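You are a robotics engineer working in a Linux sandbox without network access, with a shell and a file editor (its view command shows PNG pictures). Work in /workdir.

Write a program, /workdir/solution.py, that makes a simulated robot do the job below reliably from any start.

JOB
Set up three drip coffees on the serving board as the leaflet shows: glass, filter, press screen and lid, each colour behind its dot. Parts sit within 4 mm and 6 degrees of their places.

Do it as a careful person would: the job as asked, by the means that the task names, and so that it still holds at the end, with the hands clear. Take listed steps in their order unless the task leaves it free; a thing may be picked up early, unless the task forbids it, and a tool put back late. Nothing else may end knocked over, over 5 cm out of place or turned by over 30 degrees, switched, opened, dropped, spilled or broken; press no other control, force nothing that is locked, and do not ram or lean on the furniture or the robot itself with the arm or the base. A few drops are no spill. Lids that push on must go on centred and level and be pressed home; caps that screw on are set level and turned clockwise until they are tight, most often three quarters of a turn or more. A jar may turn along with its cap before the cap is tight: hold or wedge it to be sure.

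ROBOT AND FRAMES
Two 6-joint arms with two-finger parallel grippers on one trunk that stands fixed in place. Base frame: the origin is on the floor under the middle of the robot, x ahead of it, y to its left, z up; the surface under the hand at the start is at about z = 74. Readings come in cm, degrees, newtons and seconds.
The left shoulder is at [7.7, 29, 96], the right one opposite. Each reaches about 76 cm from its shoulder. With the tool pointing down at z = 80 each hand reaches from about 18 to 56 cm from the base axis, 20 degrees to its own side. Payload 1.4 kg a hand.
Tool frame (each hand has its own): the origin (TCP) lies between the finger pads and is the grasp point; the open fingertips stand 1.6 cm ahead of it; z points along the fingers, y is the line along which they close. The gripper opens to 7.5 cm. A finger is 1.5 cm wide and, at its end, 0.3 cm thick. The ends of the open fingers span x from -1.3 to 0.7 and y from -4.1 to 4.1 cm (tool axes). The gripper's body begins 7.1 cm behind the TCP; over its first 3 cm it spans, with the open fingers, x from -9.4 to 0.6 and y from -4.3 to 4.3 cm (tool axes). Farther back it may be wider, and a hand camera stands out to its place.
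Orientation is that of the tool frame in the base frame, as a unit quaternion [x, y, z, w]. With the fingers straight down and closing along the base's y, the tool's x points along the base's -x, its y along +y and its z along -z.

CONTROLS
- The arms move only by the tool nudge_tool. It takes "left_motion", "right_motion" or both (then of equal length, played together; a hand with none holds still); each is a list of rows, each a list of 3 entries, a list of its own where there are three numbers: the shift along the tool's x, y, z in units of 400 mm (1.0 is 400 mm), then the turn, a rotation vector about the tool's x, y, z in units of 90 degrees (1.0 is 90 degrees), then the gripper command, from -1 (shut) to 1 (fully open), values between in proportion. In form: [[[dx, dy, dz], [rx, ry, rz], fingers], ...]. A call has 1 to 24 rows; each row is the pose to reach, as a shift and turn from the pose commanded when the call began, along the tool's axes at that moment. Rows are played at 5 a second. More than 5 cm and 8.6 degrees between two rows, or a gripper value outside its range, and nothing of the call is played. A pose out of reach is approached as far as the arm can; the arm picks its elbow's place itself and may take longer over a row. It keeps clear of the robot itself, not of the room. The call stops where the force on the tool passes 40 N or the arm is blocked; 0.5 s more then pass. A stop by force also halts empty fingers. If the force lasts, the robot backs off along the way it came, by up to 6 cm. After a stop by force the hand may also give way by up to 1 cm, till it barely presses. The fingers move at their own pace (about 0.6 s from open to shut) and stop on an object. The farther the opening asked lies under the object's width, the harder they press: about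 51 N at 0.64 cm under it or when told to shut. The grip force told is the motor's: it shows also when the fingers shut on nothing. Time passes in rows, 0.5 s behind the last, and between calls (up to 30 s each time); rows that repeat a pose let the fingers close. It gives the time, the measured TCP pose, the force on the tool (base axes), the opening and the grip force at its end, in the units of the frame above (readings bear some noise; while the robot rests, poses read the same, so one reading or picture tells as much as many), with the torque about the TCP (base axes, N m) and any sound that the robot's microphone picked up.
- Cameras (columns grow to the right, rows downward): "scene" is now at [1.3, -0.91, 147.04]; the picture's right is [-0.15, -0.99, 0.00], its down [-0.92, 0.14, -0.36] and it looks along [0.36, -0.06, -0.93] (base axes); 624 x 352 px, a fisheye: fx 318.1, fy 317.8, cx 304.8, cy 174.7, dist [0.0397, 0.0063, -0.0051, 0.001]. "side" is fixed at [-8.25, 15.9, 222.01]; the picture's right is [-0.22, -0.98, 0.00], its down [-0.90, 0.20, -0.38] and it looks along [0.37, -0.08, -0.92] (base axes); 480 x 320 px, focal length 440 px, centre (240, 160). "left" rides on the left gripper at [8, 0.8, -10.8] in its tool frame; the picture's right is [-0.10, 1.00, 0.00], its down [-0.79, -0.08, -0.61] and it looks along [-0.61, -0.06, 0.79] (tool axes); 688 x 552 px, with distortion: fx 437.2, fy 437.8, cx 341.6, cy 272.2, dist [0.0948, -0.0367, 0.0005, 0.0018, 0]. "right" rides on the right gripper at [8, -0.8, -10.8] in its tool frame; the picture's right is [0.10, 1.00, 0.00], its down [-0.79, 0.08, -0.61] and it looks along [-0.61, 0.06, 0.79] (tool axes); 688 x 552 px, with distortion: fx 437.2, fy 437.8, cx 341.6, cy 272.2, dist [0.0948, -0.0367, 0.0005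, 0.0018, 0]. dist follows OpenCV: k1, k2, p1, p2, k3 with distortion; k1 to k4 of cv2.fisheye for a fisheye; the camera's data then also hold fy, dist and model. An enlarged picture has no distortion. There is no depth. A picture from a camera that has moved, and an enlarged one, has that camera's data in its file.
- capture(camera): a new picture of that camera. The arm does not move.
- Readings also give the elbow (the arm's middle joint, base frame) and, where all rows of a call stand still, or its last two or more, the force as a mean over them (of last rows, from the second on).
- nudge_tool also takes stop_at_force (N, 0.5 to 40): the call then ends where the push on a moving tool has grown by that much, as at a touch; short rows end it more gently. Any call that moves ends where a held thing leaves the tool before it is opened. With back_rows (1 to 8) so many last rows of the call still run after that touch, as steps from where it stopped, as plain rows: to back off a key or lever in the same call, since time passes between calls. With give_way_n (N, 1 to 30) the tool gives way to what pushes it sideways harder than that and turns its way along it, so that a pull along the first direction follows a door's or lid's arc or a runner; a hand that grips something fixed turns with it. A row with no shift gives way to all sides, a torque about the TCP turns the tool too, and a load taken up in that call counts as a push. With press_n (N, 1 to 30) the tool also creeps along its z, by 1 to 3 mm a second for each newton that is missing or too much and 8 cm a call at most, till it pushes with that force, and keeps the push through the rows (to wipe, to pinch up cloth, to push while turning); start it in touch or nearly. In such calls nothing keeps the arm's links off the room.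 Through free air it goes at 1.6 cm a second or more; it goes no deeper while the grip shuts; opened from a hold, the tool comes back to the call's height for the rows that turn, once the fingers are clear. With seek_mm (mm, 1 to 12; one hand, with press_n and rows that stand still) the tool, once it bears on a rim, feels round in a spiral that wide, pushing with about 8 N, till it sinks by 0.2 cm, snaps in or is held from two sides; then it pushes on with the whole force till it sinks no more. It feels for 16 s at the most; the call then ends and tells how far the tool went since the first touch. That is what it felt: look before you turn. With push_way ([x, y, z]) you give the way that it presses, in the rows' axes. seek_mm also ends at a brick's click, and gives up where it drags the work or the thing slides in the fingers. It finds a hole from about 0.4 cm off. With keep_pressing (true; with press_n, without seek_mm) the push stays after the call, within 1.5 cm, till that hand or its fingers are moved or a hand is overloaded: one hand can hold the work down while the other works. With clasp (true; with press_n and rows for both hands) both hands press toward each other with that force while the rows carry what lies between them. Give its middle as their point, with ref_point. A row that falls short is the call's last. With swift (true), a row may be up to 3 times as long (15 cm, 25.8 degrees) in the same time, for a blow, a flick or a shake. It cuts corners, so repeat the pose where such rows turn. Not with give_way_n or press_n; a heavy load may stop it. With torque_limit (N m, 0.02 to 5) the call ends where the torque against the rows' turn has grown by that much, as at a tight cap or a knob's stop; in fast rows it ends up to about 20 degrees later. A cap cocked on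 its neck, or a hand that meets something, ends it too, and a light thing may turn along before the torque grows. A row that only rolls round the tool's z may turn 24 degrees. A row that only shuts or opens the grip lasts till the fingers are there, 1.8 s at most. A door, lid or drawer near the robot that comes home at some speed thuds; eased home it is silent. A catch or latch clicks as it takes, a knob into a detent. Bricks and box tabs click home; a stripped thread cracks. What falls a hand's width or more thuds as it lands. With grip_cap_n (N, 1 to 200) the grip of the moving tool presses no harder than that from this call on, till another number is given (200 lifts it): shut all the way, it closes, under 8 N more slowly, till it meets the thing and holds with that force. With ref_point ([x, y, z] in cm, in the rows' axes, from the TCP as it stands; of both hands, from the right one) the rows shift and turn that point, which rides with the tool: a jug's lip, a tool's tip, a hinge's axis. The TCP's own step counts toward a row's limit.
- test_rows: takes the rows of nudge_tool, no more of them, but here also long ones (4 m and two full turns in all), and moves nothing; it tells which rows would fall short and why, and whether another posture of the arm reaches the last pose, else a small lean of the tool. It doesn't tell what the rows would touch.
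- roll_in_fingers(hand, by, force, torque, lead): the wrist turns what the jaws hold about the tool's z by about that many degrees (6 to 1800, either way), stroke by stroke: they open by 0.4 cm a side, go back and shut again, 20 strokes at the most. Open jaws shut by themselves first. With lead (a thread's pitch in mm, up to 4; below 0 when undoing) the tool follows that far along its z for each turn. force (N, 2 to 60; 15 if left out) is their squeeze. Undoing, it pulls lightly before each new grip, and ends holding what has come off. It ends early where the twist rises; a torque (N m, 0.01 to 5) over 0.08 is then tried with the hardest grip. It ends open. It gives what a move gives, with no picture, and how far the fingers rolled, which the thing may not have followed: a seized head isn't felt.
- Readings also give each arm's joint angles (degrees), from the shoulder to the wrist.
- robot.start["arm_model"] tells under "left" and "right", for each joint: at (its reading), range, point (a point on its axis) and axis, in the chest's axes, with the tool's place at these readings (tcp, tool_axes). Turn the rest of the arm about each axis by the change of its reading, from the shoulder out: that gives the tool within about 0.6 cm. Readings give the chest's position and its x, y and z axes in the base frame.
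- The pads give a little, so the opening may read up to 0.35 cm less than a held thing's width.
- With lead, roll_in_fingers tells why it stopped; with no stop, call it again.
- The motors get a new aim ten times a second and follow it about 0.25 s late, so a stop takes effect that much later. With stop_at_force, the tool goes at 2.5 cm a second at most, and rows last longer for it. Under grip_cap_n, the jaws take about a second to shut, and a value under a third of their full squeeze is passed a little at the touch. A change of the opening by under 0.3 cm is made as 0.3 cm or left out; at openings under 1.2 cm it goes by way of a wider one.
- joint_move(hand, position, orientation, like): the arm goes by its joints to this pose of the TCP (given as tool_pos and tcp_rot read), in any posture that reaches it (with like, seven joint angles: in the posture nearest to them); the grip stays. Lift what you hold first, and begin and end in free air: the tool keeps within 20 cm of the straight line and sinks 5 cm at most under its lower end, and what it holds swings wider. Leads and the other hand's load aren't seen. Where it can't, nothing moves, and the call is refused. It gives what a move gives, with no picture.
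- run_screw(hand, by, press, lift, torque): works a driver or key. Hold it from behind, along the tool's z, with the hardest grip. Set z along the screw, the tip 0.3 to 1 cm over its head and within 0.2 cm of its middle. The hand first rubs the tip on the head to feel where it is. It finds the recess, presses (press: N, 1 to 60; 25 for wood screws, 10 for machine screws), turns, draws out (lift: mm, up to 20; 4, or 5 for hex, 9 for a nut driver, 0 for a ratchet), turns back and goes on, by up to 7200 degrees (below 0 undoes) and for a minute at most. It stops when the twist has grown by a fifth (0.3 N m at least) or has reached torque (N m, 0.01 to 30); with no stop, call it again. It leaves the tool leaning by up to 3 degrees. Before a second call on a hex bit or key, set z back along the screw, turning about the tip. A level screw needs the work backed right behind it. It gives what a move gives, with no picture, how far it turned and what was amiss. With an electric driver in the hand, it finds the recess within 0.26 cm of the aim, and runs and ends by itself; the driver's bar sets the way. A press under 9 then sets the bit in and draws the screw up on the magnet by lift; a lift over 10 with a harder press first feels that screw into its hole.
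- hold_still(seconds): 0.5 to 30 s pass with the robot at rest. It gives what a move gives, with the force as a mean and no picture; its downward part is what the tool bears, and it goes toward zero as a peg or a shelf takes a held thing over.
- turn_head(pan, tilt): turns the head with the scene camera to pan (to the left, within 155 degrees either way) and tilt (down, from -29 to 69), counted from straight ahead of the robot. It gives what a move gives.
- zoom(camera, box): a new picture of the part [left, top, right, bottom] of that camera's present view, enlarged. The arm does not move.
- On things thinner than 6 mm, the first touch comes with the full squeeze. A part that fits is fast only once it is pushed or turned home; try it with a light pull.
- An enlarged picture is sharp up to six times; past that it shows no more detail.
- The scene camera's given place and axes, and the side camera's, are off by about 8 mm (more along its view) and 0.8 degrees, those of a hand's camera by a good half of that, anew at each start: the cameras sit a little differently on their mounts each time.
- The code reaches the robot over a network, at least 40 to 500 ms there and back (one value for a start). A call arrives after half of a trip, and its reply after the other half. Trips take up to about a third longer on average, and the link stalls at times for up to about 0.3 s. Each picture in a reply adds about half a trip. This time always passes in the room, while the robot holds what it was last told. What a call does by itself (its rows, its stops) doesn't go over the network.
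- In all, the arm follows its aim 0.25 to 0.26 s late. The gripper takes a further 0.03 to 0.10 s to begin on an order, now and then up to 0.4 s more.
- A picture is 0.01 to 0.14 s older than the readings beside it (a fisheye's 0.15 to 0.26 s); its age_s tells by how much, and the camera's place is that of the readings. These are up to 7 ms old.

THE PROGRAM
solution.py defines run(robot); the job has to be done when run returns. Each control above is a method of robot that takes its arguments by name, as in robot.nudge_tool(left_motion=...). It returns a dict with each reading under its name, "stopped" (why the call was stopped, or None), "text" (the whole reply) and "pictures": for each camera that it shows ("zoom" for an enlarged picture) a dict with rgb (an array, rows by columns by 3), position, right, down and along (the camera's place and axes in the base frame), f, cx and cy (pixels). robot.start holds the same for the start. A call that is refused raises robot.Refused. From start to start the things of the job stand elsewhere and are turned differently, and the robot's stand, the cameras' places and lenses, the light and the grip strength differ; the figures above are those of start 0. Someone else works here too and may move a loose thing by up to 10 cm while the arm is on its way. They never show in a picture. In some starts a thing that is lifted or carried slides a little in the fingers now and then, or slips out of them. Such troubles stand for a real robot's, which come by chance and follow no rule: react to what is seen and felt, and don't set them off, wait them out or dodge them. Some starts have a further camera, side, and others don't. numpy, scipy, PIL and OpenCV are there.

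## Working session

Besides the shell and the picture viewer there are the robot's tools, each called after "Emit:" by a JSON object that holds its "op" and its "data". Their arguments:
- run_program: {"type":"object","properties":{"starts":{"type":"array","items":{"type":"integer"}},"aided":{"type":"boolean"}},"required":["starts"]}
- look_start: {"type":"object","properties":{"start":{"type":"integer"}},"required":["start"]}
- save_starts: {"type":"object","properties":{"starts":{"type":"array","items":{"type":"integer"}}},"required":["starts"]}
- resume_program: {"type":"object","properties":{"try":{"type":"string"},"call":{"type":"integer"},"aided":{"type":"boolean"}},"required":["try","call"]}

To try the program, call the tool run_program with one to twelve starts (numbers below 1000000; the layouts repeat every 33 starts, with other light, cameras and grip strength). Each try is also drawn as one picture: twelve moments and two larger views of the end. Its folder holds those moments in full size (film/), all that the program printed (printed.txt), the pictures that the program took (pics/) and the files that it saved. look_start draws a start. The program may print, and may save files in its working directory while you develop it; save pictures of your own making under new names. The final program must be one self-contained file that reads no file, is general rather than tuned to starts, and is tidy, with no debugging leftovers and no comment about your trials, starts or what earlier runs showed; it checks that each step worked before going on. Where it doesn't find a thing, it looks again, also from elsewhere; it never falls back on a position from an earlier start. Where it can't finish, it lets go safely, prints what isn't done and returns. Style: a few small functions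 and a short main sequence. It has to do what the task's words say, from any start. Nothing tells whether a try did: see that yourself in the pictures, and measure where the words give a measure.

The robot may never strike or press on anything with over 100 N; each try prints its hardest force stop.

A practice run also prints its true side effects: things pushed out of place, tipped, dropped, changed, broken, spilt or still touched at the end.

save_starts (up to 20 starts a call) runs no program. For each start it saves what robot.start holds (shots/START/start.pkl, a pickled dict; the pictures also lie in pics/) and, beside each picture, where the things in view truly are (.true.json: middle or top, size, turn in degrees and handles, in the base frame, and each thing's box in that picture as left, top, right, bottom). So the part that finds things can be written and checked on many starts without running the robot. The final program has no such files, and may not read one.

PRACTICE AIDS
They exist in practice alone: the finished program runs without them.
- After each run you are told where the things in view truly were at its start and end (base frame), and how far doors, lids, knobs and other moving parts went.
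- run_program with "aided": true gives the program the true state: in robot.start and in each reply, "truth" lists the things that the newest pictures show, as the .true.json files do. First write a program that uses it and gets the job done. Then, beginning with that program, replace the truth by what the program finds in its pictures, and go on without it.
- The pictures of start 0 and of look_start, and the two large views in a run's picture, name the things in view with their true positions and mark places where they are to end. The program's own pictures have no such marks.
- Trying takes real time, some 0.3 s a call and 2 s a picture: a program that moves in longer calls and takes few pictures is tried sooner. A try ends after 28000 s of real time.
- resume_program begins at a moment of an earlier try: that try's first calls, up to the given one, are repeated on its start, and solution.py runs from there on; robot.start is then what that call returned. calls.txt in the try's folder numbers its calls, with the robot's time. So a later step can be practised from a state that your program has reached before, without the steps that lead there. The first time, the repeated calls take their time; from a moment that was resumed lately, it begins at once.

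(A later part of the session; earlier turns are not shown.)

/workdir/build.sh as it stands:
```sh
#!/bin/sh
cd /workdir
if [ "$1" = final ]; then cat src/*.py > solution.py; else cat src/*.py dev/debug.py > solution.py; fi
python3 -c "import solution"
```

```bash
cd /workdir; ./build.sh; cat dev/lib.py dev/show.py; cat tmp/a2.py; python3 tmp/a2.py 024 | head -120
```

```text
import sys,glob;sys.path.insert(0,'/workdir/dev')
from tools import *
for _f in sorted(glob.glob('/workdir/src/[0-8]*.py')): exec(compile(open(_f).read(),_f,'exec'),globals())
def truth0(s):
    T={}
    for f in glob.glob(f'/workdir/shots/{s%33}/pics/*.true.json'):
        for t in json.load(open(f))['things']: T[(t['name'].split()[-1],tuple(t['centre']))]=t
    return T
def overlay(view,things,others=(),out=400,pad=15,flip=True):
    e=view.outline(things,others);u=view.pixels(e[:,:3]);u=u[view.shows(e[:,:3])]
    if len(u)==0:u=np.array([[0,0],[600,500]])
    m=(u.max(0)+u.min(0))/2
    return crop(view.picture['rgb'],*m,np.ptp(u,axis=0).max()/2+pad,out,u,flip)
def loadrun(d):
    if not os.path.exists(d): d=sorted(glob.glob(f'/workdir/runs/{int(d):03d}_*'))[0]
    D=pickle.load(open(d+'/log.pkl','rb'));D['dir']=d;return D
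def getpic(D,i):
    p=D['pics'][i];return dict(p,rgb=cv2.imdecode(p['rgb'],1))
def getfit(D,i):
    f=D['fits'][i];v=View(getpic(D,f['pic']),f['pose'].copy());v.free=np.unpackbits(f['free'])[:v.free.size].reshape(v.free.shape)
    return v,[Thing(*t) for t in f['things']],[Thing(*t) for t in f['others']],f
def showfit(D,i,m=None,scale=0.75,full=True):
    v,T,O,f=getfit(D,i);m=f['match'][0] if m is None else m
    T=[t.moved(m) for t in T];flip='dist' in v.picture
    if not full: im=overlay(v,T,O,flip=flip)
    else:
        e=v.outline(T,O);u=v.pixels(e[:,:3])[v.shows(e[:,:3])];im=v.picture['rgb'][:,:,::-1].copy()
        im[v.free==0]=im[v.free==0]*0.6+[50,0,50]
        for p in u: cv2.circle(im,(int(p[0]*16),int(p[1]*16)),18,(0,255,0),-1,cv2.LINE_AA,4)
        im=cv2.resize(im[::-1,::-1] if flip else im,None,fx=scale,fy=scale,interpolation=cv2.INTER_AREA)
    cv2.putText(im,f"{i} {f['who']} {f['match'][1]:.2f}",(3,14),0,0.5,(0,0,255),1);return im
exec(open('/workdir/dev/lib.py').read())
D=loadrun(sys.argv[1]);cols=int(sys.argv[2]);full=sys.argv[3]!='c'
mont([showfit(D,int(i),scale=float(sys.argv[3]) if full else 1,full=full) for i in sys.argv[4:]],cols,'/workdir/tmp/m.png')
# shares of the sights that failed or were weak; alarms
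exec(open('/workdir/dev/lib.py').read())
import re
for d in sorted(glob.glob(f'runs/{sys.argv[1]}_*')):
    L=open(d+'/out.txt').read().split('\n')
    for i,l in enumerate(L):
        if l.startswith('PRINT') or 'NOT SEATED' in l or 'SHORT' in l or 'REJECT' in l:
            print(d[5:],l[:110],'|',[x.strip()[:60] for x in L[max(0,i-4):i] if 'fit' in x][-1:])
    S=[l for l in L if l.startswith('SURVEY')];B=np.array([[float(x) for x in re.search(r'\[(.*?)\]',l).group(1).split()] for l in S])
    w=[(float(l.split()[4]),l.split()[0],l.split()[2]) for l in L if ' sight ' in l]
    print(d[5:],'board moved %.2f'%norm(B[:,:2]-B[0,:2],axis=1).max(),'takes',sum(l.startswith('TAKE') for l in L),'weak',sorted(w)[:3],'end',re.sub(r'array|\s+',' ',S[-1].split('] [',1)[1])[:90])
024_start10 PRINT DROP screen 5 [ 41.11 -12.33  92.22] | []
024_start10 PRINT Looking again: dropped on purpose. | []
024_start10 PRINT DROP screen 4 [ 43.6  -11.98  94.52] | []
024_start10 PRINT Looking again: dropped on purpose. | []
024_start10 PRINT DROP screen 4 [ 45.08 -10.72  95.14] | []
024_start10 PRINT Looking again: dropped on purpose. | []
024_start10 PRINT DROP screen 5 [ 47.85 -21.25  95.16] | []
024_start10 PRINT Looking again: dropped on purpose. | []
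024_start10 board moved 0.14 takes 17 weak [(0.47, 'fit64', 'board'), (0.48, 'fit122', 'board'), (0.48, 'fit233', 'screen')] end 4, 4, 4] [ ([ 0.08, -0.04]),  ([0.11, 0.2 ]),  ([0.01, 0.15])] missing [] off-table []
024_start13 PRINT Looking again: the screen is not where it was. | ['fit189 sight screen share 0.15 m 0.13 [0.01 0.32 0.53] [ 0.3']
024_start13 PRINT DROP screen 4 [ 53.23 -23.5   94.73] | []
024_start13 PRINT Looking again: dropped on purpose. | []
024_start13   at release [0.33 0.19 0.32] [ 2.1 -5.7  0. ] NOT SEATED | ['fit284 sight filter share 0.55 m 0.53 [-0.04 -0.08 -0.02] [-']
024_start13 PRINT DROP lid 6 [ 37.81 -27.88  85.61] | []
024_start13 PRINT Looking again: dropped on purpose. | []
024_start13 PRINT DROP lid 2 [ 59.08 -44.08  81.04] | []
024_start13 PRINT Looking again: dropped on purpose. | []
024_start13 board moved 0.02 takes 17 weak [(0.15, 'fit189', 'screen'), (0.49, 'fit61', 'board'), (0.5, 'fit31', 'glass')] end 4, 4, 4] [ ([0.14, 0.03]),  ([0.07, 0.03]),  ([-0.04, 0.15])] missing [] off-table []
024_start14 PRINT DROP screen 6 [ 47.7  -19.04  95.49] | []
024_start14 PRINT Looking again: dropped on purpose. | []
024_start14 PRINT DROP screen 4 [ 42.02 -23.07  94.08] | []
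024_start14 PRINT Looking again: dropped on purpose. | []
024_start14 PRINT DROP screen 5 [ 45.18 -21.56  95.25] | []
024_start14 PRINT Looking again: dropped on purpose. | []
024_start14 PRINT DROP screen 3 [ 45.15 -21.65  94.96] | []
024_start14 PRINT Looking again: dropped on purpose. | []
024_start14 PRINT Looking again: the board is not found. | ['fit376 find_board board share 0.24 m 0.24 [-0.35  0.16 -0.02']
024_start14 board moved 0.11 takes 16 weak [(0.48, 'fit244', 'screen'), (0.49, 'fit245', 'screen'), (0.53, 'fit233', 'screen')] end 4, 4, 4] [ ([-0.09, 0.15]),  ([0.05, 0.07]),  ([0.03, 0.14])] missing [] off-table []
024_start15 PRINT DROP screen 4 [42.51  3.22 90.41] | []
024_start15 PRINT Looking again: dropped on purpose. | []
024_start15 PRINT DROP screen 5 [43.19 11.37 93.93] | []
024_start15 PRINT Looking again: dropped on purpose. | []
024_start15 PRINT DROP screen 6 [45.38 18.02 94.85] | []
024_start15 PRINT Looking again: dropped on purpose. | []
024_start15 PRINT DROP screen 3 [ 46.46 -11.02  89.12] | []
024_start15 PRINT Looking again: dropped on purpose. | []
024_start15 PRINT Looking again: no screen is found within reach. | ['fit294 sight glass share 0.59 m 0.59 [ 0.05  0.27 -0.02] [ 0']
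024_start15 PRINT Looking again: no screen is found within reach. | ['fit324 sight glass share 0.59 m 0.59 [ 0.08 -0.12  0.03] [-0']
024_start15 PRINT Looking again: no screen is found within reach. | ['fit354 sight glass share 0.59 m 0.59 [ 0.11 -0.05 -0.  ] [ 0']
024_start15 PRINT Looking again: no screen is found within reach. | ['fit385 sight glass share 0.59 m 0.59 [-0.01  0.07 -0.01] [-0']
024_start15 PRINT Looking again: no screen is found within reach. | ['fit416 sight glass share 0.59 m 0.59 [-0.03 -0.03 -0.02] [-0']
024_start15 PRINT Looking again: no screen is found within reach. | ['fit447 sight glass share 0.59 m 0.59 [0.02 0.01 0.01] [ 0.  ']
024_start15 PRINT Looking again: no screen is found within reach. | ['fit478 sight glass share 0.59 m 0.59 [0.   0.02 0.01] [ 0.1 ']
024_start15 PRINT Not done: red lid, yellow lid, screen, blue lid | ['fit478 sight glass share 0.59 m 0.59 [0.   0.02 0.01] [ 0.1 ']
024_start15 board moved 0.12 takes 12 weak [(0.45, 'fit240', 'screen'), (0.45, 'fit282', 'screen'), (0.45, 'fit31', 'glass')] end 3, 3, 2] [ ([ 0.09, -0.09]),  ([0.08, 0.21]),  ([ 0.05, -0.05])] missing [('screen', '')] 
024_start16 PRINT Looking again: the glass is not where it was. | ['fit99 sight glass share 0.22 m 0.18 [-0.22  0.53 -1.08] [-0.']
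024_start16 PRINT DROP screen 5 [ 46.41 -20.95  94.77] | []
024_start16 PRINT Looking again: dropped on purpose. | []
024_start16 PRINT DROP lid 2 [ 42.67 -43.01  82.63] | []
024_start16 PRINT Looking again: dropped on purpose. | []
024_start16 PRINT DROP lid 3 [ 43.1  -38.75  83.41] | []
024_start16 PRINT Looking again: dropped on purpose. | []
024_start16 PRINT DROP lid 5 [ 51.04 -41.73  86.38] | []
024_start16 PRINT Looking again: dropped on purpose. | []
024_start16 board moved 0.08 takes 16 weak [(0.22, 'fit99', 'glass'), (0.49, 'fit220', 'screen'), (0.49, 'fit60', 'board')] end 4, 4, 4] [ ([0.01, 0.12]),  ([0.09, 0.3 ]),  ([ 0.05, -0.01])] missing [] off-table []
024_start17 PRINT DROP screen 2 [40.66  4.03 86.29] | []
024_start17 PRINT Looking again: dropped on purpose. | []
024_start17 PRINT DROP screen 2 [ 49.01 -10.63  92.37] | []
024_start17 PRINT Looking again: dropped on purpose. | []
024_start17 PRINT DROP screen 2 [ 49.35 -10.4   92.5 ] | []
024_start17 PRINT Looking again: dropped on purpose. | []
024_start17 PRINT Looking again: the screen is not where it was. | ['fit287 sight screen share 0.16 m 0.15 [ 1.26 -0.35  3.4 ] [-']
024_start17 PRINT DROP screen 5 [50.15 -5.25 94.88] | []
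024_start17 PRINT Looking again: dropped on purpose. | []
024_start17 PRINT Looking again: no screen is found within reach. | ['fit361 sight glass share 0.61 m 0.61 [ 0.    0.07 -0.02] [0.']
024_start17 PRINT Looking again: no screen is found within reach. | ['fit391 sight glass share 0.61 m 0.61 [ 0.02 -0.12  0.06] [-0']
024_start17 PRINT Looking again: no screen is found within reach. | ['fit421 sight glass share 0.61 m 0.61 [ 0.08 -0.02 -0.01] [ 0']
024_start17 PRINT Looking again: no screen is found within reach. | ['fit452 sight glass share 0.61 m 0.61 [ 0.02  0.01 -0.01] [-0']
024_start17 PRINT Looking again: no screen is found within reach. | ['fit483 sight glass share 0.62 m 0.62 [-0.   -0.01 -0.01] [ 0']
024_start17 PRINT Looking again: no screen is found within reach. | ['fit514 sight glass share 0.61 m 0.61 [ 0.01 -0.02  0.03] [ 0']
024_start17 PRINT Looking again: no screen is found within reach. | ['fit545 sight glass share 0.61 m 0.61 [ 0.   -0.03 -0.01] [0.']
024_start17 PRINT Not done: red lid, yellow lid, screen, blue lid | ['fit545 sight glass share 0.61 m 0.61 [ 0.   -0.03 -0.01] [0.']
024_start17 board moved 0.09 takes 14 weak [(0.16, 'fit287', 'screen'), (0.51, 'fit258', 'screen'), (0.51, 'fit349', 'screen')] end 3, 3, 2] [ ([0.14, 0.1 ]),  ([0.09, 0.2 ]),  ([-0.01, 0.08])] missing [('screen', '')] off
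024_start25 PRINT DROP screen 3 [ 42.8  -11.13  86.35] | []
024_start25 PRINT Looking again: dropped on purpose. | []
024_start25 PRINT DROP screen 6 [47.23 -1.37 93.45] | []
024_start25 PRINT Looking again: dropped on purpose. | []
024_start25 PRINT DROP screen 6 [ 46.48 -16.35  92.41] | []
024_start25 PRINT Looking again: dropped on purpose. | []
024_start25 PRINT DROP screen 6 [49.76 -9.28 94.86] | []
024_start25 PRINT Looking again: dropped on purpose. | []
024_start25 PRINT Looking again: the screen is not where it was. | ['fit339 sight screen share 0.34 m 0.29 [-0.54 -0.42 -0.63] [ ']
024_start25 board moved 0.24 takes 18 weak [(0.34, 'fit339', 'screen'), (0.39, 'fit338', 'screen'), (0.42, 'fit31', 'glass')] end 4, 4, 4] [ ([0.11, 0.1 ]),  ([0.01, 0.18]),  ([0.2 , 0.06])] missing [] off-table []
024_start27 PRINT DROP screen 4 [ 44.19 -23.6   86.23] | []
024_start27 PRINT Looking again: dropped on purpose. | []
024_start27 PRINT DROP screen 6 [47.71 -8.84 94.03] | []
024_start27 PRINT Looking again: dropped on purpose. | []
024_start27 PRINT DROP screen 5 [ 54.28 -16.96  94.62] | []
024_start27 PRINT Looking again: dropped on purpose. | []
024_start27 PRINT DROP screen 2 [ 44.37 -21.98  84.84] | []
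024_start27 PRINT Looking again: dropped on purpose. | []
024_start27         err [ 0.15 -0.26 -0.35] [-1.   0.5 -1. ] REJECTED | ['fit400 sight screen share 0.48 m 0.38 [-0.1   0.23  0.35] [ ']
024_start27 PRINT Looking again: the screen is not where it was. | ['fit400 sight screen share 0.48 m 0.38 [-0.1   0.23  0.35] [ ']
024_start27 PRINT Looking again: the screen is not where it was. | ['fit430 sight screen share 0.34 m 0.31 [ 0.58 -0.16  0.33] [ ']
024_start27         err [ 1.03 -0.35  0.09] [-3.2  4.2 -1. ] REJECTED | ['fit459 sight screen share 0.69 m 0.53 [ 0.27 -0.06  0.31] [ ']
024_start27 PRINT Looking again: the screen is not where it was. | ['fit459 sight screen share 0.69 m 0.53 [ 0.27 -0.06  0.31] [ ']
024_start27         err [ 0.12 -0.04 -0.2 ] [-0.7  1.  -1.2] REJECTED | ['fit489 sight screen share 0.47 m 0.40 [-0.4   0.53  0.38] [ ']
024_start27 PRINT Looking again: the screen is not where it was. | ['fit489 sight screen share 0.47 m 0.40 [-0.4   0.53  0.38] [ ']
024_start27 PRINT Looking again: the screen is not where it was. | ['fit519 sight screen share 0.34 m 0.33 [ 0.84  0.54 -0.66] [ ']
024_start27         err [ 0.06 -0.03 -0.18] [-0.7  0.9 -1.1] REJECTED | ['fit549 sight screen share 0.50 m 0.43 [-0.4   0.5   0.45] [ ']
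024_start27 PRINT Looking again: the screen is not where it was. | ['fit549 sight screen share 0.50 m 0.43 [-0.4   0.5   0.45] [ ']
024_start27 PRINT Looking again: the screen is not where it was. | ['fit580 sight screen share 0.29 m 0.27 [ 0.12 -0.09  0.21] [-']
024_start27 PRINT Not done: red lid, yellow lid, screen, blue lid | ['fit580 sight screen share 0.29 m 0.27 [ 0.12 -0.09  0.21] [-']
024_start27 board moved 1.37 takes 23 weak [(0.29, 'fit580', 'screen'), (0.34, 'fit430', 'screen'), (0.34, 'fit519', 'screen')] end 3, 3, 2] [ ([0.21, 0.3 ]),  ([0.25, 0.1 ]),  ([ 0.09, -0.08])] missing [] off-table [('scr
024_start30 PRINT DROP screen 6 [ 50.01 -16.71  95.06] | []
024_start30 PRINT Looking again: dropped on purpose. | []
024_start30 PRINT DROP screen 3 [ 43.78 -17.44  86.18] | []
024_start30 PRINT Looking again: dropped on purpose. | []
024_start30 PRINT DROP screen 5 [47.09 -8.44 92.06] | []
024_start30 PRINT Looking again: dropped on purpose. | []
024_start30 PRINT DROP screen 2 [ 53.24 -23.59  92.4 ] | []
024_start30 PRINT Looking again: dropped on purpose. | []
024_start30 PRINT Looking again: no screen is found within reach. | ['fit340 sight glass share 0.66 m 0.66 [-0.16 -0.1   0.1 ] [-0']
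024_start30 PRINT Looking again: no screen is found within reach. | ['fit370 sight glass share 0.66 m 0.66 [-0.02 -0.01 -0.  ] [ 0']
024_start30 PRINT Looking again: no screen is found within reach. | ['fit400 sight glass share 0.65 m 0.65 [0.04 0.02 0.  ] [ 0.  ']
024_start30 PRINT Looking again: no screen is found within reach. | ['fit431 sight glass share 0.65 m 0.65 [-0.01  0.01 -0.04] [0.']
024_start30 PRINT Looking again: the screen is not where it was. | ['fit461 sight screen share 0.28 m 0.27 [ 0.58 -0.33 -2.29] [-']
024_start30 PRINT Looking again: the screen is not where it was. | ['fit491 sight screen share 0.27 m 0.25 [ 0.83 -0.46 -2.61] [ ']
024_start30 PRINT Looking again: no screen is found within reach. | ['fit522 sight glass share 0.65 m 0.65 [-0.01  0.02  0.01] [-0']
024_start30 PRINT Not done: red lid, yellow lid, screen, blue lid | ['fit522 sight glass share 0.65 m 0.65 [-0.01  0.02  0.01] [-0']
```

```bash
cd /workdir; ls runs/024_start5 runs/024_start5/film; grep -n -B25 -A25 "PRINT" runs/024_start5/out.txt | head -120
```

```text
runs/024_start5:
calls.txt
film
film.png
log.pkl
out.txt
pics
printed.txt
solution.py

runs/024_start5/film:
00_0s.png
01_20s.png
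02_41s.png
03_62s.png
04_88s.png
05_108s.png
06_144s.png
07_177s.png
08_224s.png
09_260s.png
10_326s.png
11_372s.png
59-      fit37 sight board share 0.74 m 0.74 [-0.02  0.03 -0.  ] [-0.   0.1  0. ]
60-        err [-0.08  0.12 -0.51] [-2.3 -0.5  1.3] 
61-  at release [0.08 0.01 0.05] [0.4 0.  0. ] 
62- 28 t46 r rows 5 [54.52 -3.54 81.26] F [-0.8 -1.1 -1.2] gap 7.46 0.0   
63- 29 t48 r rows 4 [54.59 -3.36 85.68] F [-0.1 -0.2 -1.6] gap 7.46 0.1   
64- 30 t49 r rows 4 [51.07 -5.25 85.81] F [ 5.3  2.6 -0.9] gap 7.46 0.1   
65-      fit38 sight board share 0.76 m 0.76 [-0.1   0.09  0.02] [-0.1  0.   0.2]
66-        err [-0.02  0.03 -0.55] [-2.2 -0.5  1.1] 
67-      fit39 put glass share 0.74 m 0.74 [ 0.05  0.03 -0.1 ] [-0.4 -0.   0. ]
68-  placed [ 0.13  0.04 -0.05] [-0.  0. -0.]
69- 32 t55 r rows 24 [ 23.75 -46.47  98.4 ] F [-2.6  1.7 -2.6] gap 7.46 0.1   
70- 33 t56 r rows 2 [ 21.99 -48.14  98.57] F [-2.   3.3 -2. ] gap 7.46 0.1   
71-TAKE left glass  [53.55 31.4  74.  ] tilt 27 head 2
72- 35 t60 l rows 14 [49.86 31.21 86.61] F [-3.9  0.1 -0.1] gap 7.49 0.0   
73-      fit40 sight glass share 0.75 m 0.75 [ 0.09 -0.64  0.07] [-1.3 -0.3 -0. ]
74-        err [-0.01  0.36 -0.05] [1.3 0.3 0. ] 
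75- 37 t62 l rows 8 [53.19 31.13 81.06] F [0.1 0.8 2.1] gap 7.49 0.0   
76-      fit41 sight glass share 0.62 m 0.62 [-0.08 -0.04  0.04] [-0. -0. -0.]
77-        err [ 0.07  0.39 -0.09] [1.3 0.3 0. ] 
78- 39 t64 l rows 4 [53.13 30.96 79.95] F [0.  0.2 1.5] gap 7.49 0.0   
79- 40 t65 l rows 2 [52.78 31.04 79.69] F [ 3.2 -0.1 -0.8] gap 7.49 0.1   
80- 41 t68 l rows 5 [52.82 31.04 79.73] F [-1.2  0.   0.8] gap 5.47 17.2   
81- 42 t69 l rows 3 [52.64 31.   82.44] F [-0.9  0.4 -2.9] gap 5.47 17.1   
82-PUT [54.61  7.31 75.2 ] head -25
83- 43 t71 l rows 12 [52.52 21.75 85.66] F [ 1.2 -0.1  1.5] gap 3.68 0.0 stopped in row 6 (left hand): the held thing left the tool; the commanded pose is now the measured one  
84:PRINT Looking again: the left arm did not get there (stopped in row 6 (left hand): the held thing left the tool; the commanded pose is now the measured one).
85- 44 t73 l rows 5 [52.53 21.75 85.68] F [1.6 0.5 0.5] gap 4.7 0.1   
86- 45 t78 l rows 21 [22.04 47.94 97.85] F [-1.4 -2.  -1.3] gap 4.7 0.1   
87-      fit42 find_board board share 0.14 m 0.13 [ 0.46  0.02 -0.  ] [ 0.  -0.   0.1]
88-      fit43 find_board board share 0.80 m 0.79 [0.4  0.28 0.05] [ 0. -0. -0.]
89-      fit44 find_board board share 0.82 m 0.81 [ 0.36 -0.01  0.05] [ 0. -0. -0.]
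90-      fit45 find_board board share 0.27 m 0.26 [-0.12 -0.21  0.01] [-0.   0.  -0.8]
91-      fit46 seen_at glass share 0.16 m 0.16 [-0.19 -0.2  -0.  ] [ 0. -0. -0.]
92-      fit47 seen_at glass share 0.20 m 0.18 [-0.84 -0.21 -0.01] [0.8 4.  0. ]
93-      fit48 seen_at filter share 0.12 m 0.12 [-0.28  0.06 -0.  ] [ 0. -0.  0.]
94-      fit49 seen_at filter share 0.13 m 0.13 [-0.27  0.06  0.  ] [ 1.8 -0.8  0. ]
95-      fit50 seen_at screen share 0.08 m 0.08 [ 0.06 -0.02  0.  ] [-0.  0.  0.]
96-      fit51 seen_at screen share 0.08 m 0.08 [-0.12 -0.    0.01] [ 0.1  0.9 -0. ]
97-      fit52 seen_at lid share 0.11 m 0.09 [ 0.58 -0.04  0.  ] [ 0. -0. -0.]
98-      fit53 seen_at lid share 0.10 m 0.09 [-0.19 -0.2  -0.  ] [ 1.4 -1.6 -0. ]
99-      fit54 seen_at glass share 0.13 m 0.11 [-0.45 -0.14 -0.  ] [ 0.  0. -0.]
100-      fit55 seen_at glass share 0.15 m 0.13 [-0.75 -0.02  0.03] [ 2.2  4.8 -0. ]
101-      fit56 seen_at filter share 0.11 m 0.11 [-0.03  0.03  0.  ] [ 0. -0.  0.]
102-      fit57 seen_at filter share 0.11 m 0.11 [ 0.17  0.01 -0.  ] [-0.8  1.2  0. ]
103-      fit58 seen_at screen share 0.07 m 0.07 [-0.03 -0.18 -0.  ] [ 0. -0.  0.]
104-      fit59 seen_at screen share 0.08 m 0.07 [ 0.01 -0.16 -0.02] [ 0.5 -0.6 -0. ]
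105-      fit60 seen_at lid share 0.12 m 0.11 [-0.36  0.19 -0.  ] [0. 0. 0.]
106-      fit61 seen_at lid share 0.12 m 0.11 [-0.37  0.23 -0.03] [0.9 0.5 0. ]
107-      fit62 seen_at glass share 0.85 m 0.85 [ 0.11  0.03 -0.  ] [0. 0. 0.]
108-      fit63 seen_at glass share 0.86 m 0.85 [ 0.16  0.02 -0.12] [-0.1  0.3  0. ]
109-      fit64 seen_at filter share 0.13 m 0.13 [-0.16 -0.06 -0.  ] [ 0.  0. -0.]
--
134-        err [-0.    0.38 -0.13] [ 2.  -0.1 -0.8] 
135- 61 t108 l rows 3 [54.26  7.01 82.74] F [-3.4  0.7 -0.2] gap 5.54 18.0   
136- 62 t109 l rows 2 [54.2   7.11 82.51] F [ 0.2 -0.8  0.5] gap 5.54 18.1   
137- 63 t110 l rows 4 [54.06  6.97 81.33] F [-0.7  0.4  0.7] gap 5.54 18.3   
138-      fit76 watch_hold glass share 0.48 m 0.43 [-0.04 -0.   -0.04] [ 0.2 -0.6  0.1]
139-      fit77 watch_hold glass share 0.48 m 0.48 [-0.03  0.   -0.05] [ 0.  -0.6 -0. ]
140-      fit78 sight board share 0.63 m 0.62 [-0.1  -0.15  0.09] [ 0.1  0.2 -0.1]
141-        err [ 0.07  0.55 -0.22] [ 1.9 -0.3 -0.6] 
142- 65 t111 l rows 2 [54.16  6.85 81.35] F [ 3.2  0.  -1.2] gap 5.54 18.3   
143-  at release [ 0.08 -0.08  0.1 ] [-0.1 -0.2 -0. ] 
144- 66 t114 l rows 5 [54.15  6.87 81.38] F [-0.2 -0.4  0.4] gap 7.49 0.0   
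145- 67 t115 l rows 4 [54.35  6.76 85.97] F [ 2.7 -0.8 -1.1] gap 7.49 0.1   
146- 68 t116 l rows 4 [50.73  8.51 85.92] F [ 4.2 -2.7 -0.2] gap 7.49 0.0   
147-      fit79 sight board share 0.65 m 0.65 [0.02 0.07 0.03] [ 0.  -0.   0.1]
148-        err [ 0.05  0.49 -0.25] [ 1.9 -0.3 -0.7] 
149-      fit80 put glass share 0.68 m 0.68 [-0.07  0.15 -0.12] [0.1 0.3 0. ]
150-  placed [ 0.01  0.08 -0.02] [0.  0.1 0. ]
151- 70 t122 l rows 24 [21.93 47.7  98.  ] F [-2.4 -1.4 -0.6] gap 7.49 0.1   
152- 71 t127 r rows 21 [ 56.26 -12.12  96.86] F [-7.3 -3.2 -1.4] gap 7.46 0.2   
153-      fit81 sight glass share 0.70 m 0.70 [ 0.26 -0.31 -0.52] [-0.4 -0.7 -0.1]
154-        err [ 0.02  0.2  -0.18] [-1.8  0.2  1.3] 
155- 73 t133 r rows 22 [ 22.32 -48.73  98.5 ] F [-1.9  1.4 -2.3] gap 7.46 0.1   
156- 74 t138 l rows 21 [57.66 25.97 96.26] F [-3.2  1.2 -1.4] gap 7.49 0.0   
157-      fit82 sight glass share 0.60 m 0.60 [ 0.42  0.52 -0.5 ] [ 0.7 -0.7  0.1]
158-        err [-0.09  0.24 -0.02] [ 1.1  0.4 -0.8] 
159:PRINT Looking again: no glass is found within reach.
160- 76 t144 l rows 21 [21.93 47.64 98.08] F [3.9 2.7 3.1] gap 7.49 0.0   
161-      fit83 find_board board share 0.15 m 0.14 [ 0.52 -0.02 -0.  ] [0.  0.  0.5]
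162-      fit84 find_board board share 0.82 m 0.81 [0.41 0.27 0.05] [ 0. -0. -0.]
163-      fit85 find_board board share 0.83 m 0.82 [0.36 0.2  0.05] [ 0. -0. -0.]
164-      fit86 find_board board share 0.27 m 0.26 [ 0.05 -0.61 -0.01] [-0.   0.  -0.2]
165-      fit87 seen_at glass share 0.16 m 0.13 [-0.74 -0.24 -0.  ] [-0. -0.  0.]
166-      fit88 seen_at glass share 0.17 m 0.15 [-0.76 -0.29 -0.01] [-1.7  3.  -0. ]
167-      fit89 seen_at filter share 0.12 m 0.11 [-0.32 -0.15 -0.  ] [ 0.  0. -0.]
168-      fit90 seen_at filter share 0.13 m 0.11 [-0.42 -0.15 -0.03] [-0.1  3.  -0. ]
169-      fit91 seen_at screen share 0.08 m 0.08 [0.04 0.01 0.  ] [ 0. -0.  0.]
170-      fit92 seen_at screen share 0.08 m 0.08 [ 0.05  0.05 -0.01] [ 0.8 -0.3  0. ]
171-      fit93 seen_at lid share 0.08 m 0.08 [-0.1   0.12 -0.  ] [ 0. -0.  0.]
172-      fit94 seen_at lid share 0.08 m 0.07 [-0.11  0.13 -0.  ] [ 0.8 -0.2  0. ]
173-      fit95 seen_at glass share 0.82 m 0.82 [ 0.02  0.07 -0.  ] [0. 0. 0.]
174-      fit96 seen_at glass share 0.84 m 0.84 [ 0.05  0.16 -0.1 ] [ 0.6  0.3 -0. ]
175-      fit97 seen_at filter share 0.18 m 0.11 [0.75 0.74 0.  ] [ 0. -0.  0.]
176-      fit98 seen_at filter share 0.22 m 0.12 [-0.35  1.03 -0.04] [-0.1  7.7  0. ]
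177-      fit99 seen_at screen share 0.35 m 0.23 [-1.32 -0.49 -0.  ] [ 0. -0. -0.]
178-      fit100 seen_at screen share 0.51 m 0.26 [-1.98 -0.25 -0.16] [0.4 1.8 0. ]
179-      fit101 seen_at lid share 0.13 m 0.12 [-0.18 -0.14 -0.  ] [-0. -0. -0.]
180-      fit102 seen_at lid share 0.11 m 0.11 [-0.02 -0.06  0.01] [ 1.1 -0.7 -0. ]
181-      fit103 seen_at glass share 0.85 m 0.85 [ 0. -0. -0.] [0. 0. 0.]
182-      fit104 seen_at glass share 0.86 m 0.85 [ 0.06 -0.01 -0.12] [-0.1  0.3  0. ]
183-      fit105 seen_at filter share 0.12 m 0.12 [-0.11 -0.11 -0.  ] [-0. -0. -0.]
184-      fit106 seen_at filter share 0.13 m 0.12 [-0.11 -0.14 -0.01] [-1.9  0.1 -0. ]
185-      fit107 seen_at screen share 0.40 m 0.24 [-1.59  0.18 -0.  ] [ 0. -0.  0.]
186-      fit108 seen_at screen share 0.50 m 0.29 [-1.69  0.25 -0.  ] [-1.8 -6.1  0. ]
187-      fit109 seen_at lid share 0.10 m 0.10 [-0.02  0.1   0.  ] [ 0. -0.  0.]
188-      fit110 seen_at lid share 0.11 m 0.10 [-0.29  0.04 -0.04] [-1.3  1.7  0. ]
189-SURVEY [53.6   7.3  74.05] [0, 1, 1] [array([0.02, 0.07]), array([0.11, 0.03])] missing [('glass', '')] off-table []
190- 80 t159 r rows 22 [ 56.8  -12.17  96.48] F [-7.6 -3.6 -1.9] gap 7.46 0.0   
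191-      fit111 sight glass share 0.68 m 0.68 [-0.01  0.01  0.02] [-0.  0.  0.]
192-        err [ 0.    0.19 -0.2 ] [-1.8  0.2  1.2] 
193- 82 t166 r rows 23 [ 21.86 -48.34  98.28] F [-0.5  2.8 -1. ] gap 7.46 0.1   
194- 83 t170 l rows 21 [57.91 26.22 96.24] F [-8.   1.  -2.2] gap 7.49 0.0   
195-      fit112 sight glass share 0.58 m 0.58 [ 0.02 -0.01  0.03] [-0.2  0.2  0. ]
196-        err [-0.16  0.19  0.01] [ 1.3  0.3 -0.8] 
197:PRINT Looking again: no glass is found within reach.
198- 85 t176 l rows 21 [22.29 48.08 98.03] F [1.  0.1 0.6] gap 7.49 0.1   
199-      fit113 find_board board share 0.14 m 0.14 [ 0.42 -0.3   0.  ] [0.  0.  1.3]
200-      fit114 find_board board share 0.86 m 0.85 [0.22 0.02 0.03] [ 0. -0. -0.]
201-      fit115 find_board board share 0.85 m 0.84 [0.21 0.02 0.03] [ 0. -0. -0.]
```

View /workdir/runs/024_start5/film.png

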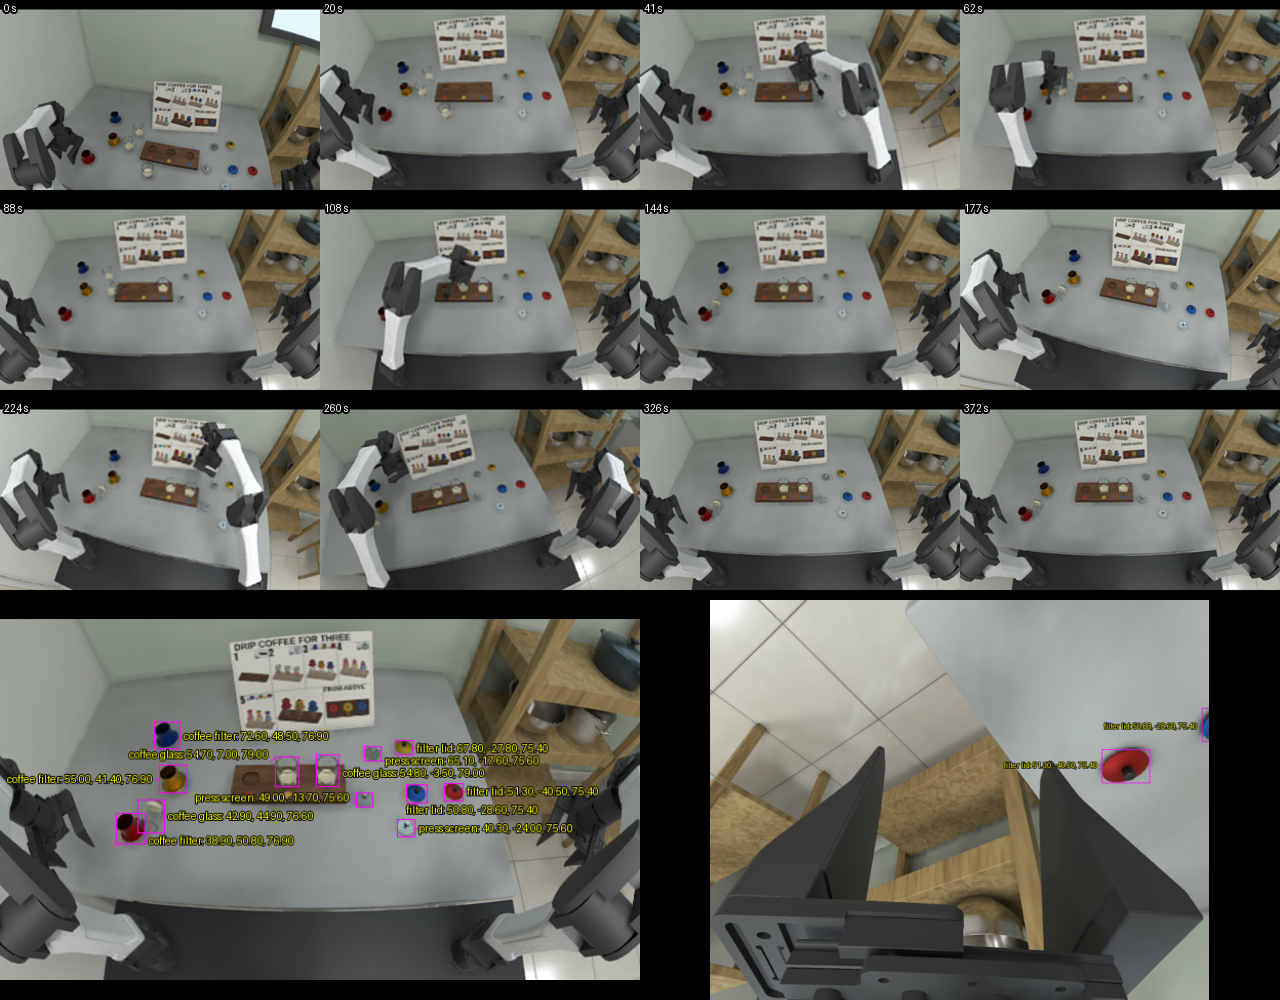

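```bash
cd /workdir; python3 tmp/a2.py 024 | grep -E "start3[12]" | cut -c1-200 | head -40; grep -E "SURVEY|TAKE|DROP" runs/024_start27/out.txt | cut -c1-260 | sed -n '8,40p'
```

```text
024_start31 PRINT Looking again: the glass is not where it was. | ['fit41 sight glass share 0.20 m 0.15 [ 1.91 -3.77  2.78] [-6.']
024_start31 PRINT DROP screen 2 [ 55.46 -26.65  92.13] | []
024_start31 PRINT Looking again: dropped on purpose. | []
024_start31 PRINT DROP lid 3 [ 56.21 -34.81  86.56] | []
024_start31 PRINT Looking again: dropped on purpose. | []
024_start31 PRINT Looking again: the fingers missed the lid. | ['fit355 sight lid share 0.62 m 0.62 [-0.03 -0.08  0.03] [ 0. ']
024_start31 PRINT Looking again: the fingers missed the lid. | ['fit385 sight lid share 0.61 m 0.61 [-0.07 -0.11  0.03] [-0.1']
024_start31 PRINT Looking again: the fingers missed the lid. | ['fit416 sight lid share 0.62 m 0.61 [-0.05  0.14  0.01] [-0. ']
024_start31 PRINT Looking again: the fingers missed the lid. | ['fit447 sight lid share 0.62 m 0.62 [-0.08 -0.07  0.03] [ 0. ']
024_start31 PRINT Looking again: the fingers missed the lid. | ['fit478 sight lid share 0.62 m 0.62 [0.01 0.13 0.03] [-0.1 -0']
024_start31 PRINT Looking again: the fingers missed the lid. | ['fit509 sight lid share 0.62 m 0.62 [-0.02 -0.09  0.01] [ 0.1']
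024_start31 PRINT Not done: yellow lid, blue lid | []
024_start31 board moved 0.10 takes 20 weak [(0.2, 'fit41', 'glass'), (0.42, 'fit71', 'glass'), (0.51, 'fit230', 'screen')] end 4, 3, 3] [ ([-0.02, 0.09]),  ([0.15, 0.18]),  ([0.18, 0.03])] missing [] 
024_start32         err [-0.62 -1.19  0.31] [-1.8 -2.8  1.9] REJECTED | ['fit110 sight filter share 0.39 m 0.34 [ 5.26 -3.11  0.07] [-']
024_start32 PRINT Looking again: the filter is not where it was. | ['fit110 sight filter share 0.39 m 0.34 [ 5.26 -3.11  0.07] [-']
024_start32 PRINT DROP screen 3 [38.05 -8.02 86.54] | []
024_start32 PRINT Looking again: dropped on purpose. | []
024_start32 PRINT DROP screen 6 [ 46.95 -15.17  94.97] | []
024_start32 PRINT Looking again: dropped on purpose. | []
024_start32 PRINT DROP screen 6 [46.93 -9.89 94.8 ] | []
024_start32 PRINT Looking again: dropped on purpose. | []
024_start32 PRINT DROP screen 4 [ 51.1 -16.2  94.3] | []
024_start32 PRINT Looking again: dropped on purpose. | []
024_start32 board moved 0.13 takes 17 weak [(0.39, 'fit110', 'filter'), (0.49, 'fit146', 'glass'), (0.49, 'fit291', 'screen')] end 4, 4, 4] [ ([0.06, 0.09]),  ([0.11, 0.26]),  ([0.23, 0.02])] missing 
TAKE left filter blue [54.87 48.01 74.  ] tilt 27 head 20
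SURVEY [53.74 -3.01 74.  ] [2, 2, 1] [array([0.02, 0.01]), array([ 0.05, -0.03]), array([0.16, 0.01])] missing [] off-table []
TAKE right filter blue [33.95 -0.28 74.  ] tilt 27 head 47
SURVEY [53.73 -3.01 74.01] [2, 2, 2] [array([0.02, 0.01]), array([ 0.05, -0.03]), array([ 0.11, -0.07])] missing [] off-table []
TAKE right screen  [ 41.35 -34.84  74.  ] tilt 42 head -8
PRINT DROP screen 4 [ 44.19 -23.6   86.23]
SURVEY [53.73 -3.   74.01] [2, 2, 2] [array([0.02, 0.01]), array([ 0.05, -0.03]), array([ 0.11, -0.07])] missing [] off-table []
TAKE right screen  [ 43.46 -23.3   74.  ] tilt 42 head 10
PRINT DROP screen 6 [47.71 -8.84 94.03]
SURVEY [53.78 -3.   74.02] [2, 2, 2] [array([0.03, 0.  ]), array([ 0.05, -0.03]), array([ 0.11, -0.08])] missing [] off-table [('screen', array([ 47.49, -12.27,  75.22]), 31)]
TAKE right screen  [ 55.95 -25.87  74.  ] tilt 42 head -7
PRINT DROP screen 5 [ 54.28 -16.96  94.62]
SURVEY [53.77 -3.   74.02] [2, 2, 2] [array([0.03, 0.01]), array([ 0.05, -0.03]), array([ 0.32, -0.07])] missing [] off-table [('screen', array([ 47.49, -12.26,  75.23]), 31)]
TAKE right screen  [ 43.38 -28.4   74.  ] tilt 42 head 2
PRINT DROP screen 2 [ 44.37 -21.98  84.84]
SURVEY [52.38 -3.01 74.  ] [1, 1, 1] [array([ 0.12, -0.05]), array([ 0.06, -0.18]), array([0.16, 0.01])] missing [] off-table [('filter', array([54.67,  7.49, 82.1 ]), 0), ('filter', array([54.73, -3.05, 82.1 ]), 0), ('filter', array([ 55.02, -13.58,  82.1 ]),
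TAKE right filter yellow [54.73 -3.05 82.1 ] tilt 36 head 5
TAKE left filter red [54.67  7.49 82.1 ] tilt 27 head -25
TAKE right filter blue [ 55.02 -13.58  82.1 ] tilt 27 head 19
SURVEY [53.71 -3.03 74.01] [2, 2, 2] [array([ 0.02, -0.01]), array([ 0.16, -0.15]), array([ 0.1 , -0.08])] missing [] off-table [('screen', array([ 47.4 , -12.28,  75.2 ]), 28)]
TAKE right screen  [ 43.89 -26.48  74.  ] tilt 42 head 5
TAKE right screen  [ 54.48 -21.92  74.  ] tilt 36 head 57
TAKE right screen  [ 47.4  -12.28  75.2 ] tilt 52 head 3
SURVEY [53.71 -3.03 74.01] [3, 3, 2] [array([0.22, 0.31]), array([0.24, 0.1 ]), array([ 0.1 , -0.08])] missing [] off-table [('screen', array([ 47.4 , -12.27,  75.21]), 31)]
TAKE right screen  [ 47.4  -12.27  75.21] tilt 55 head -2
SURVEY [53.78 -3.   74.03] [3, 3, 2] [array([0.23, 0.32]), array([0.16, 0.09]), array([ 0.1 , -0.07])] missing [] off-table [('screen', array([ 47.47, -12.26,  75.22]), 31)]
TAKE right screen  [ 47.47 -12.26  75.22] tilt 52 head -1
SURVEY [53.78 -3.   74.02] [3, 3, 2] [array([0.22, 0.3 ]), array([0.14, 0.05]), array([ 0.1 , -0.07])] missing [] off-table [('screen', array([ 47.47, -12.25,  75.22]), 31)]
TAKE right screen  [ 47.47 -12.25  75.22] tilt 58 head -1
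SURVEY [53.69 -3.01 74.  ] [3, 3, 2] [array([0.23, 0.31]), array([0.16, 0.07]), array([ 0.1 , -0.07])] missing [] off-table [('screen', array([ 47.39, -12.23,  75.18]), 28)]
TAKE right screen  [ 47.39 -12.23  75.18] tilt 52 head -2
SURVEY [53.69 -3.01 74.  ] [3, 3, 2] [array([0.23, 0.3 ]), array([0.15, 0.07]), array([ 0.1 , -0.07])] missing [] off-table [('screen', array([ 47.38, -12.22,  75.18]), 29)]
TAKE right screen  [ 47.38 -12.22  75.18] tilt 53 head -3
```

```bash
cd /workdir; python3 dev/show.py runs/024_start27 4 c 399 400 429 430 458 459 488 489 519 548 549 580
```

```text
(no output)
```

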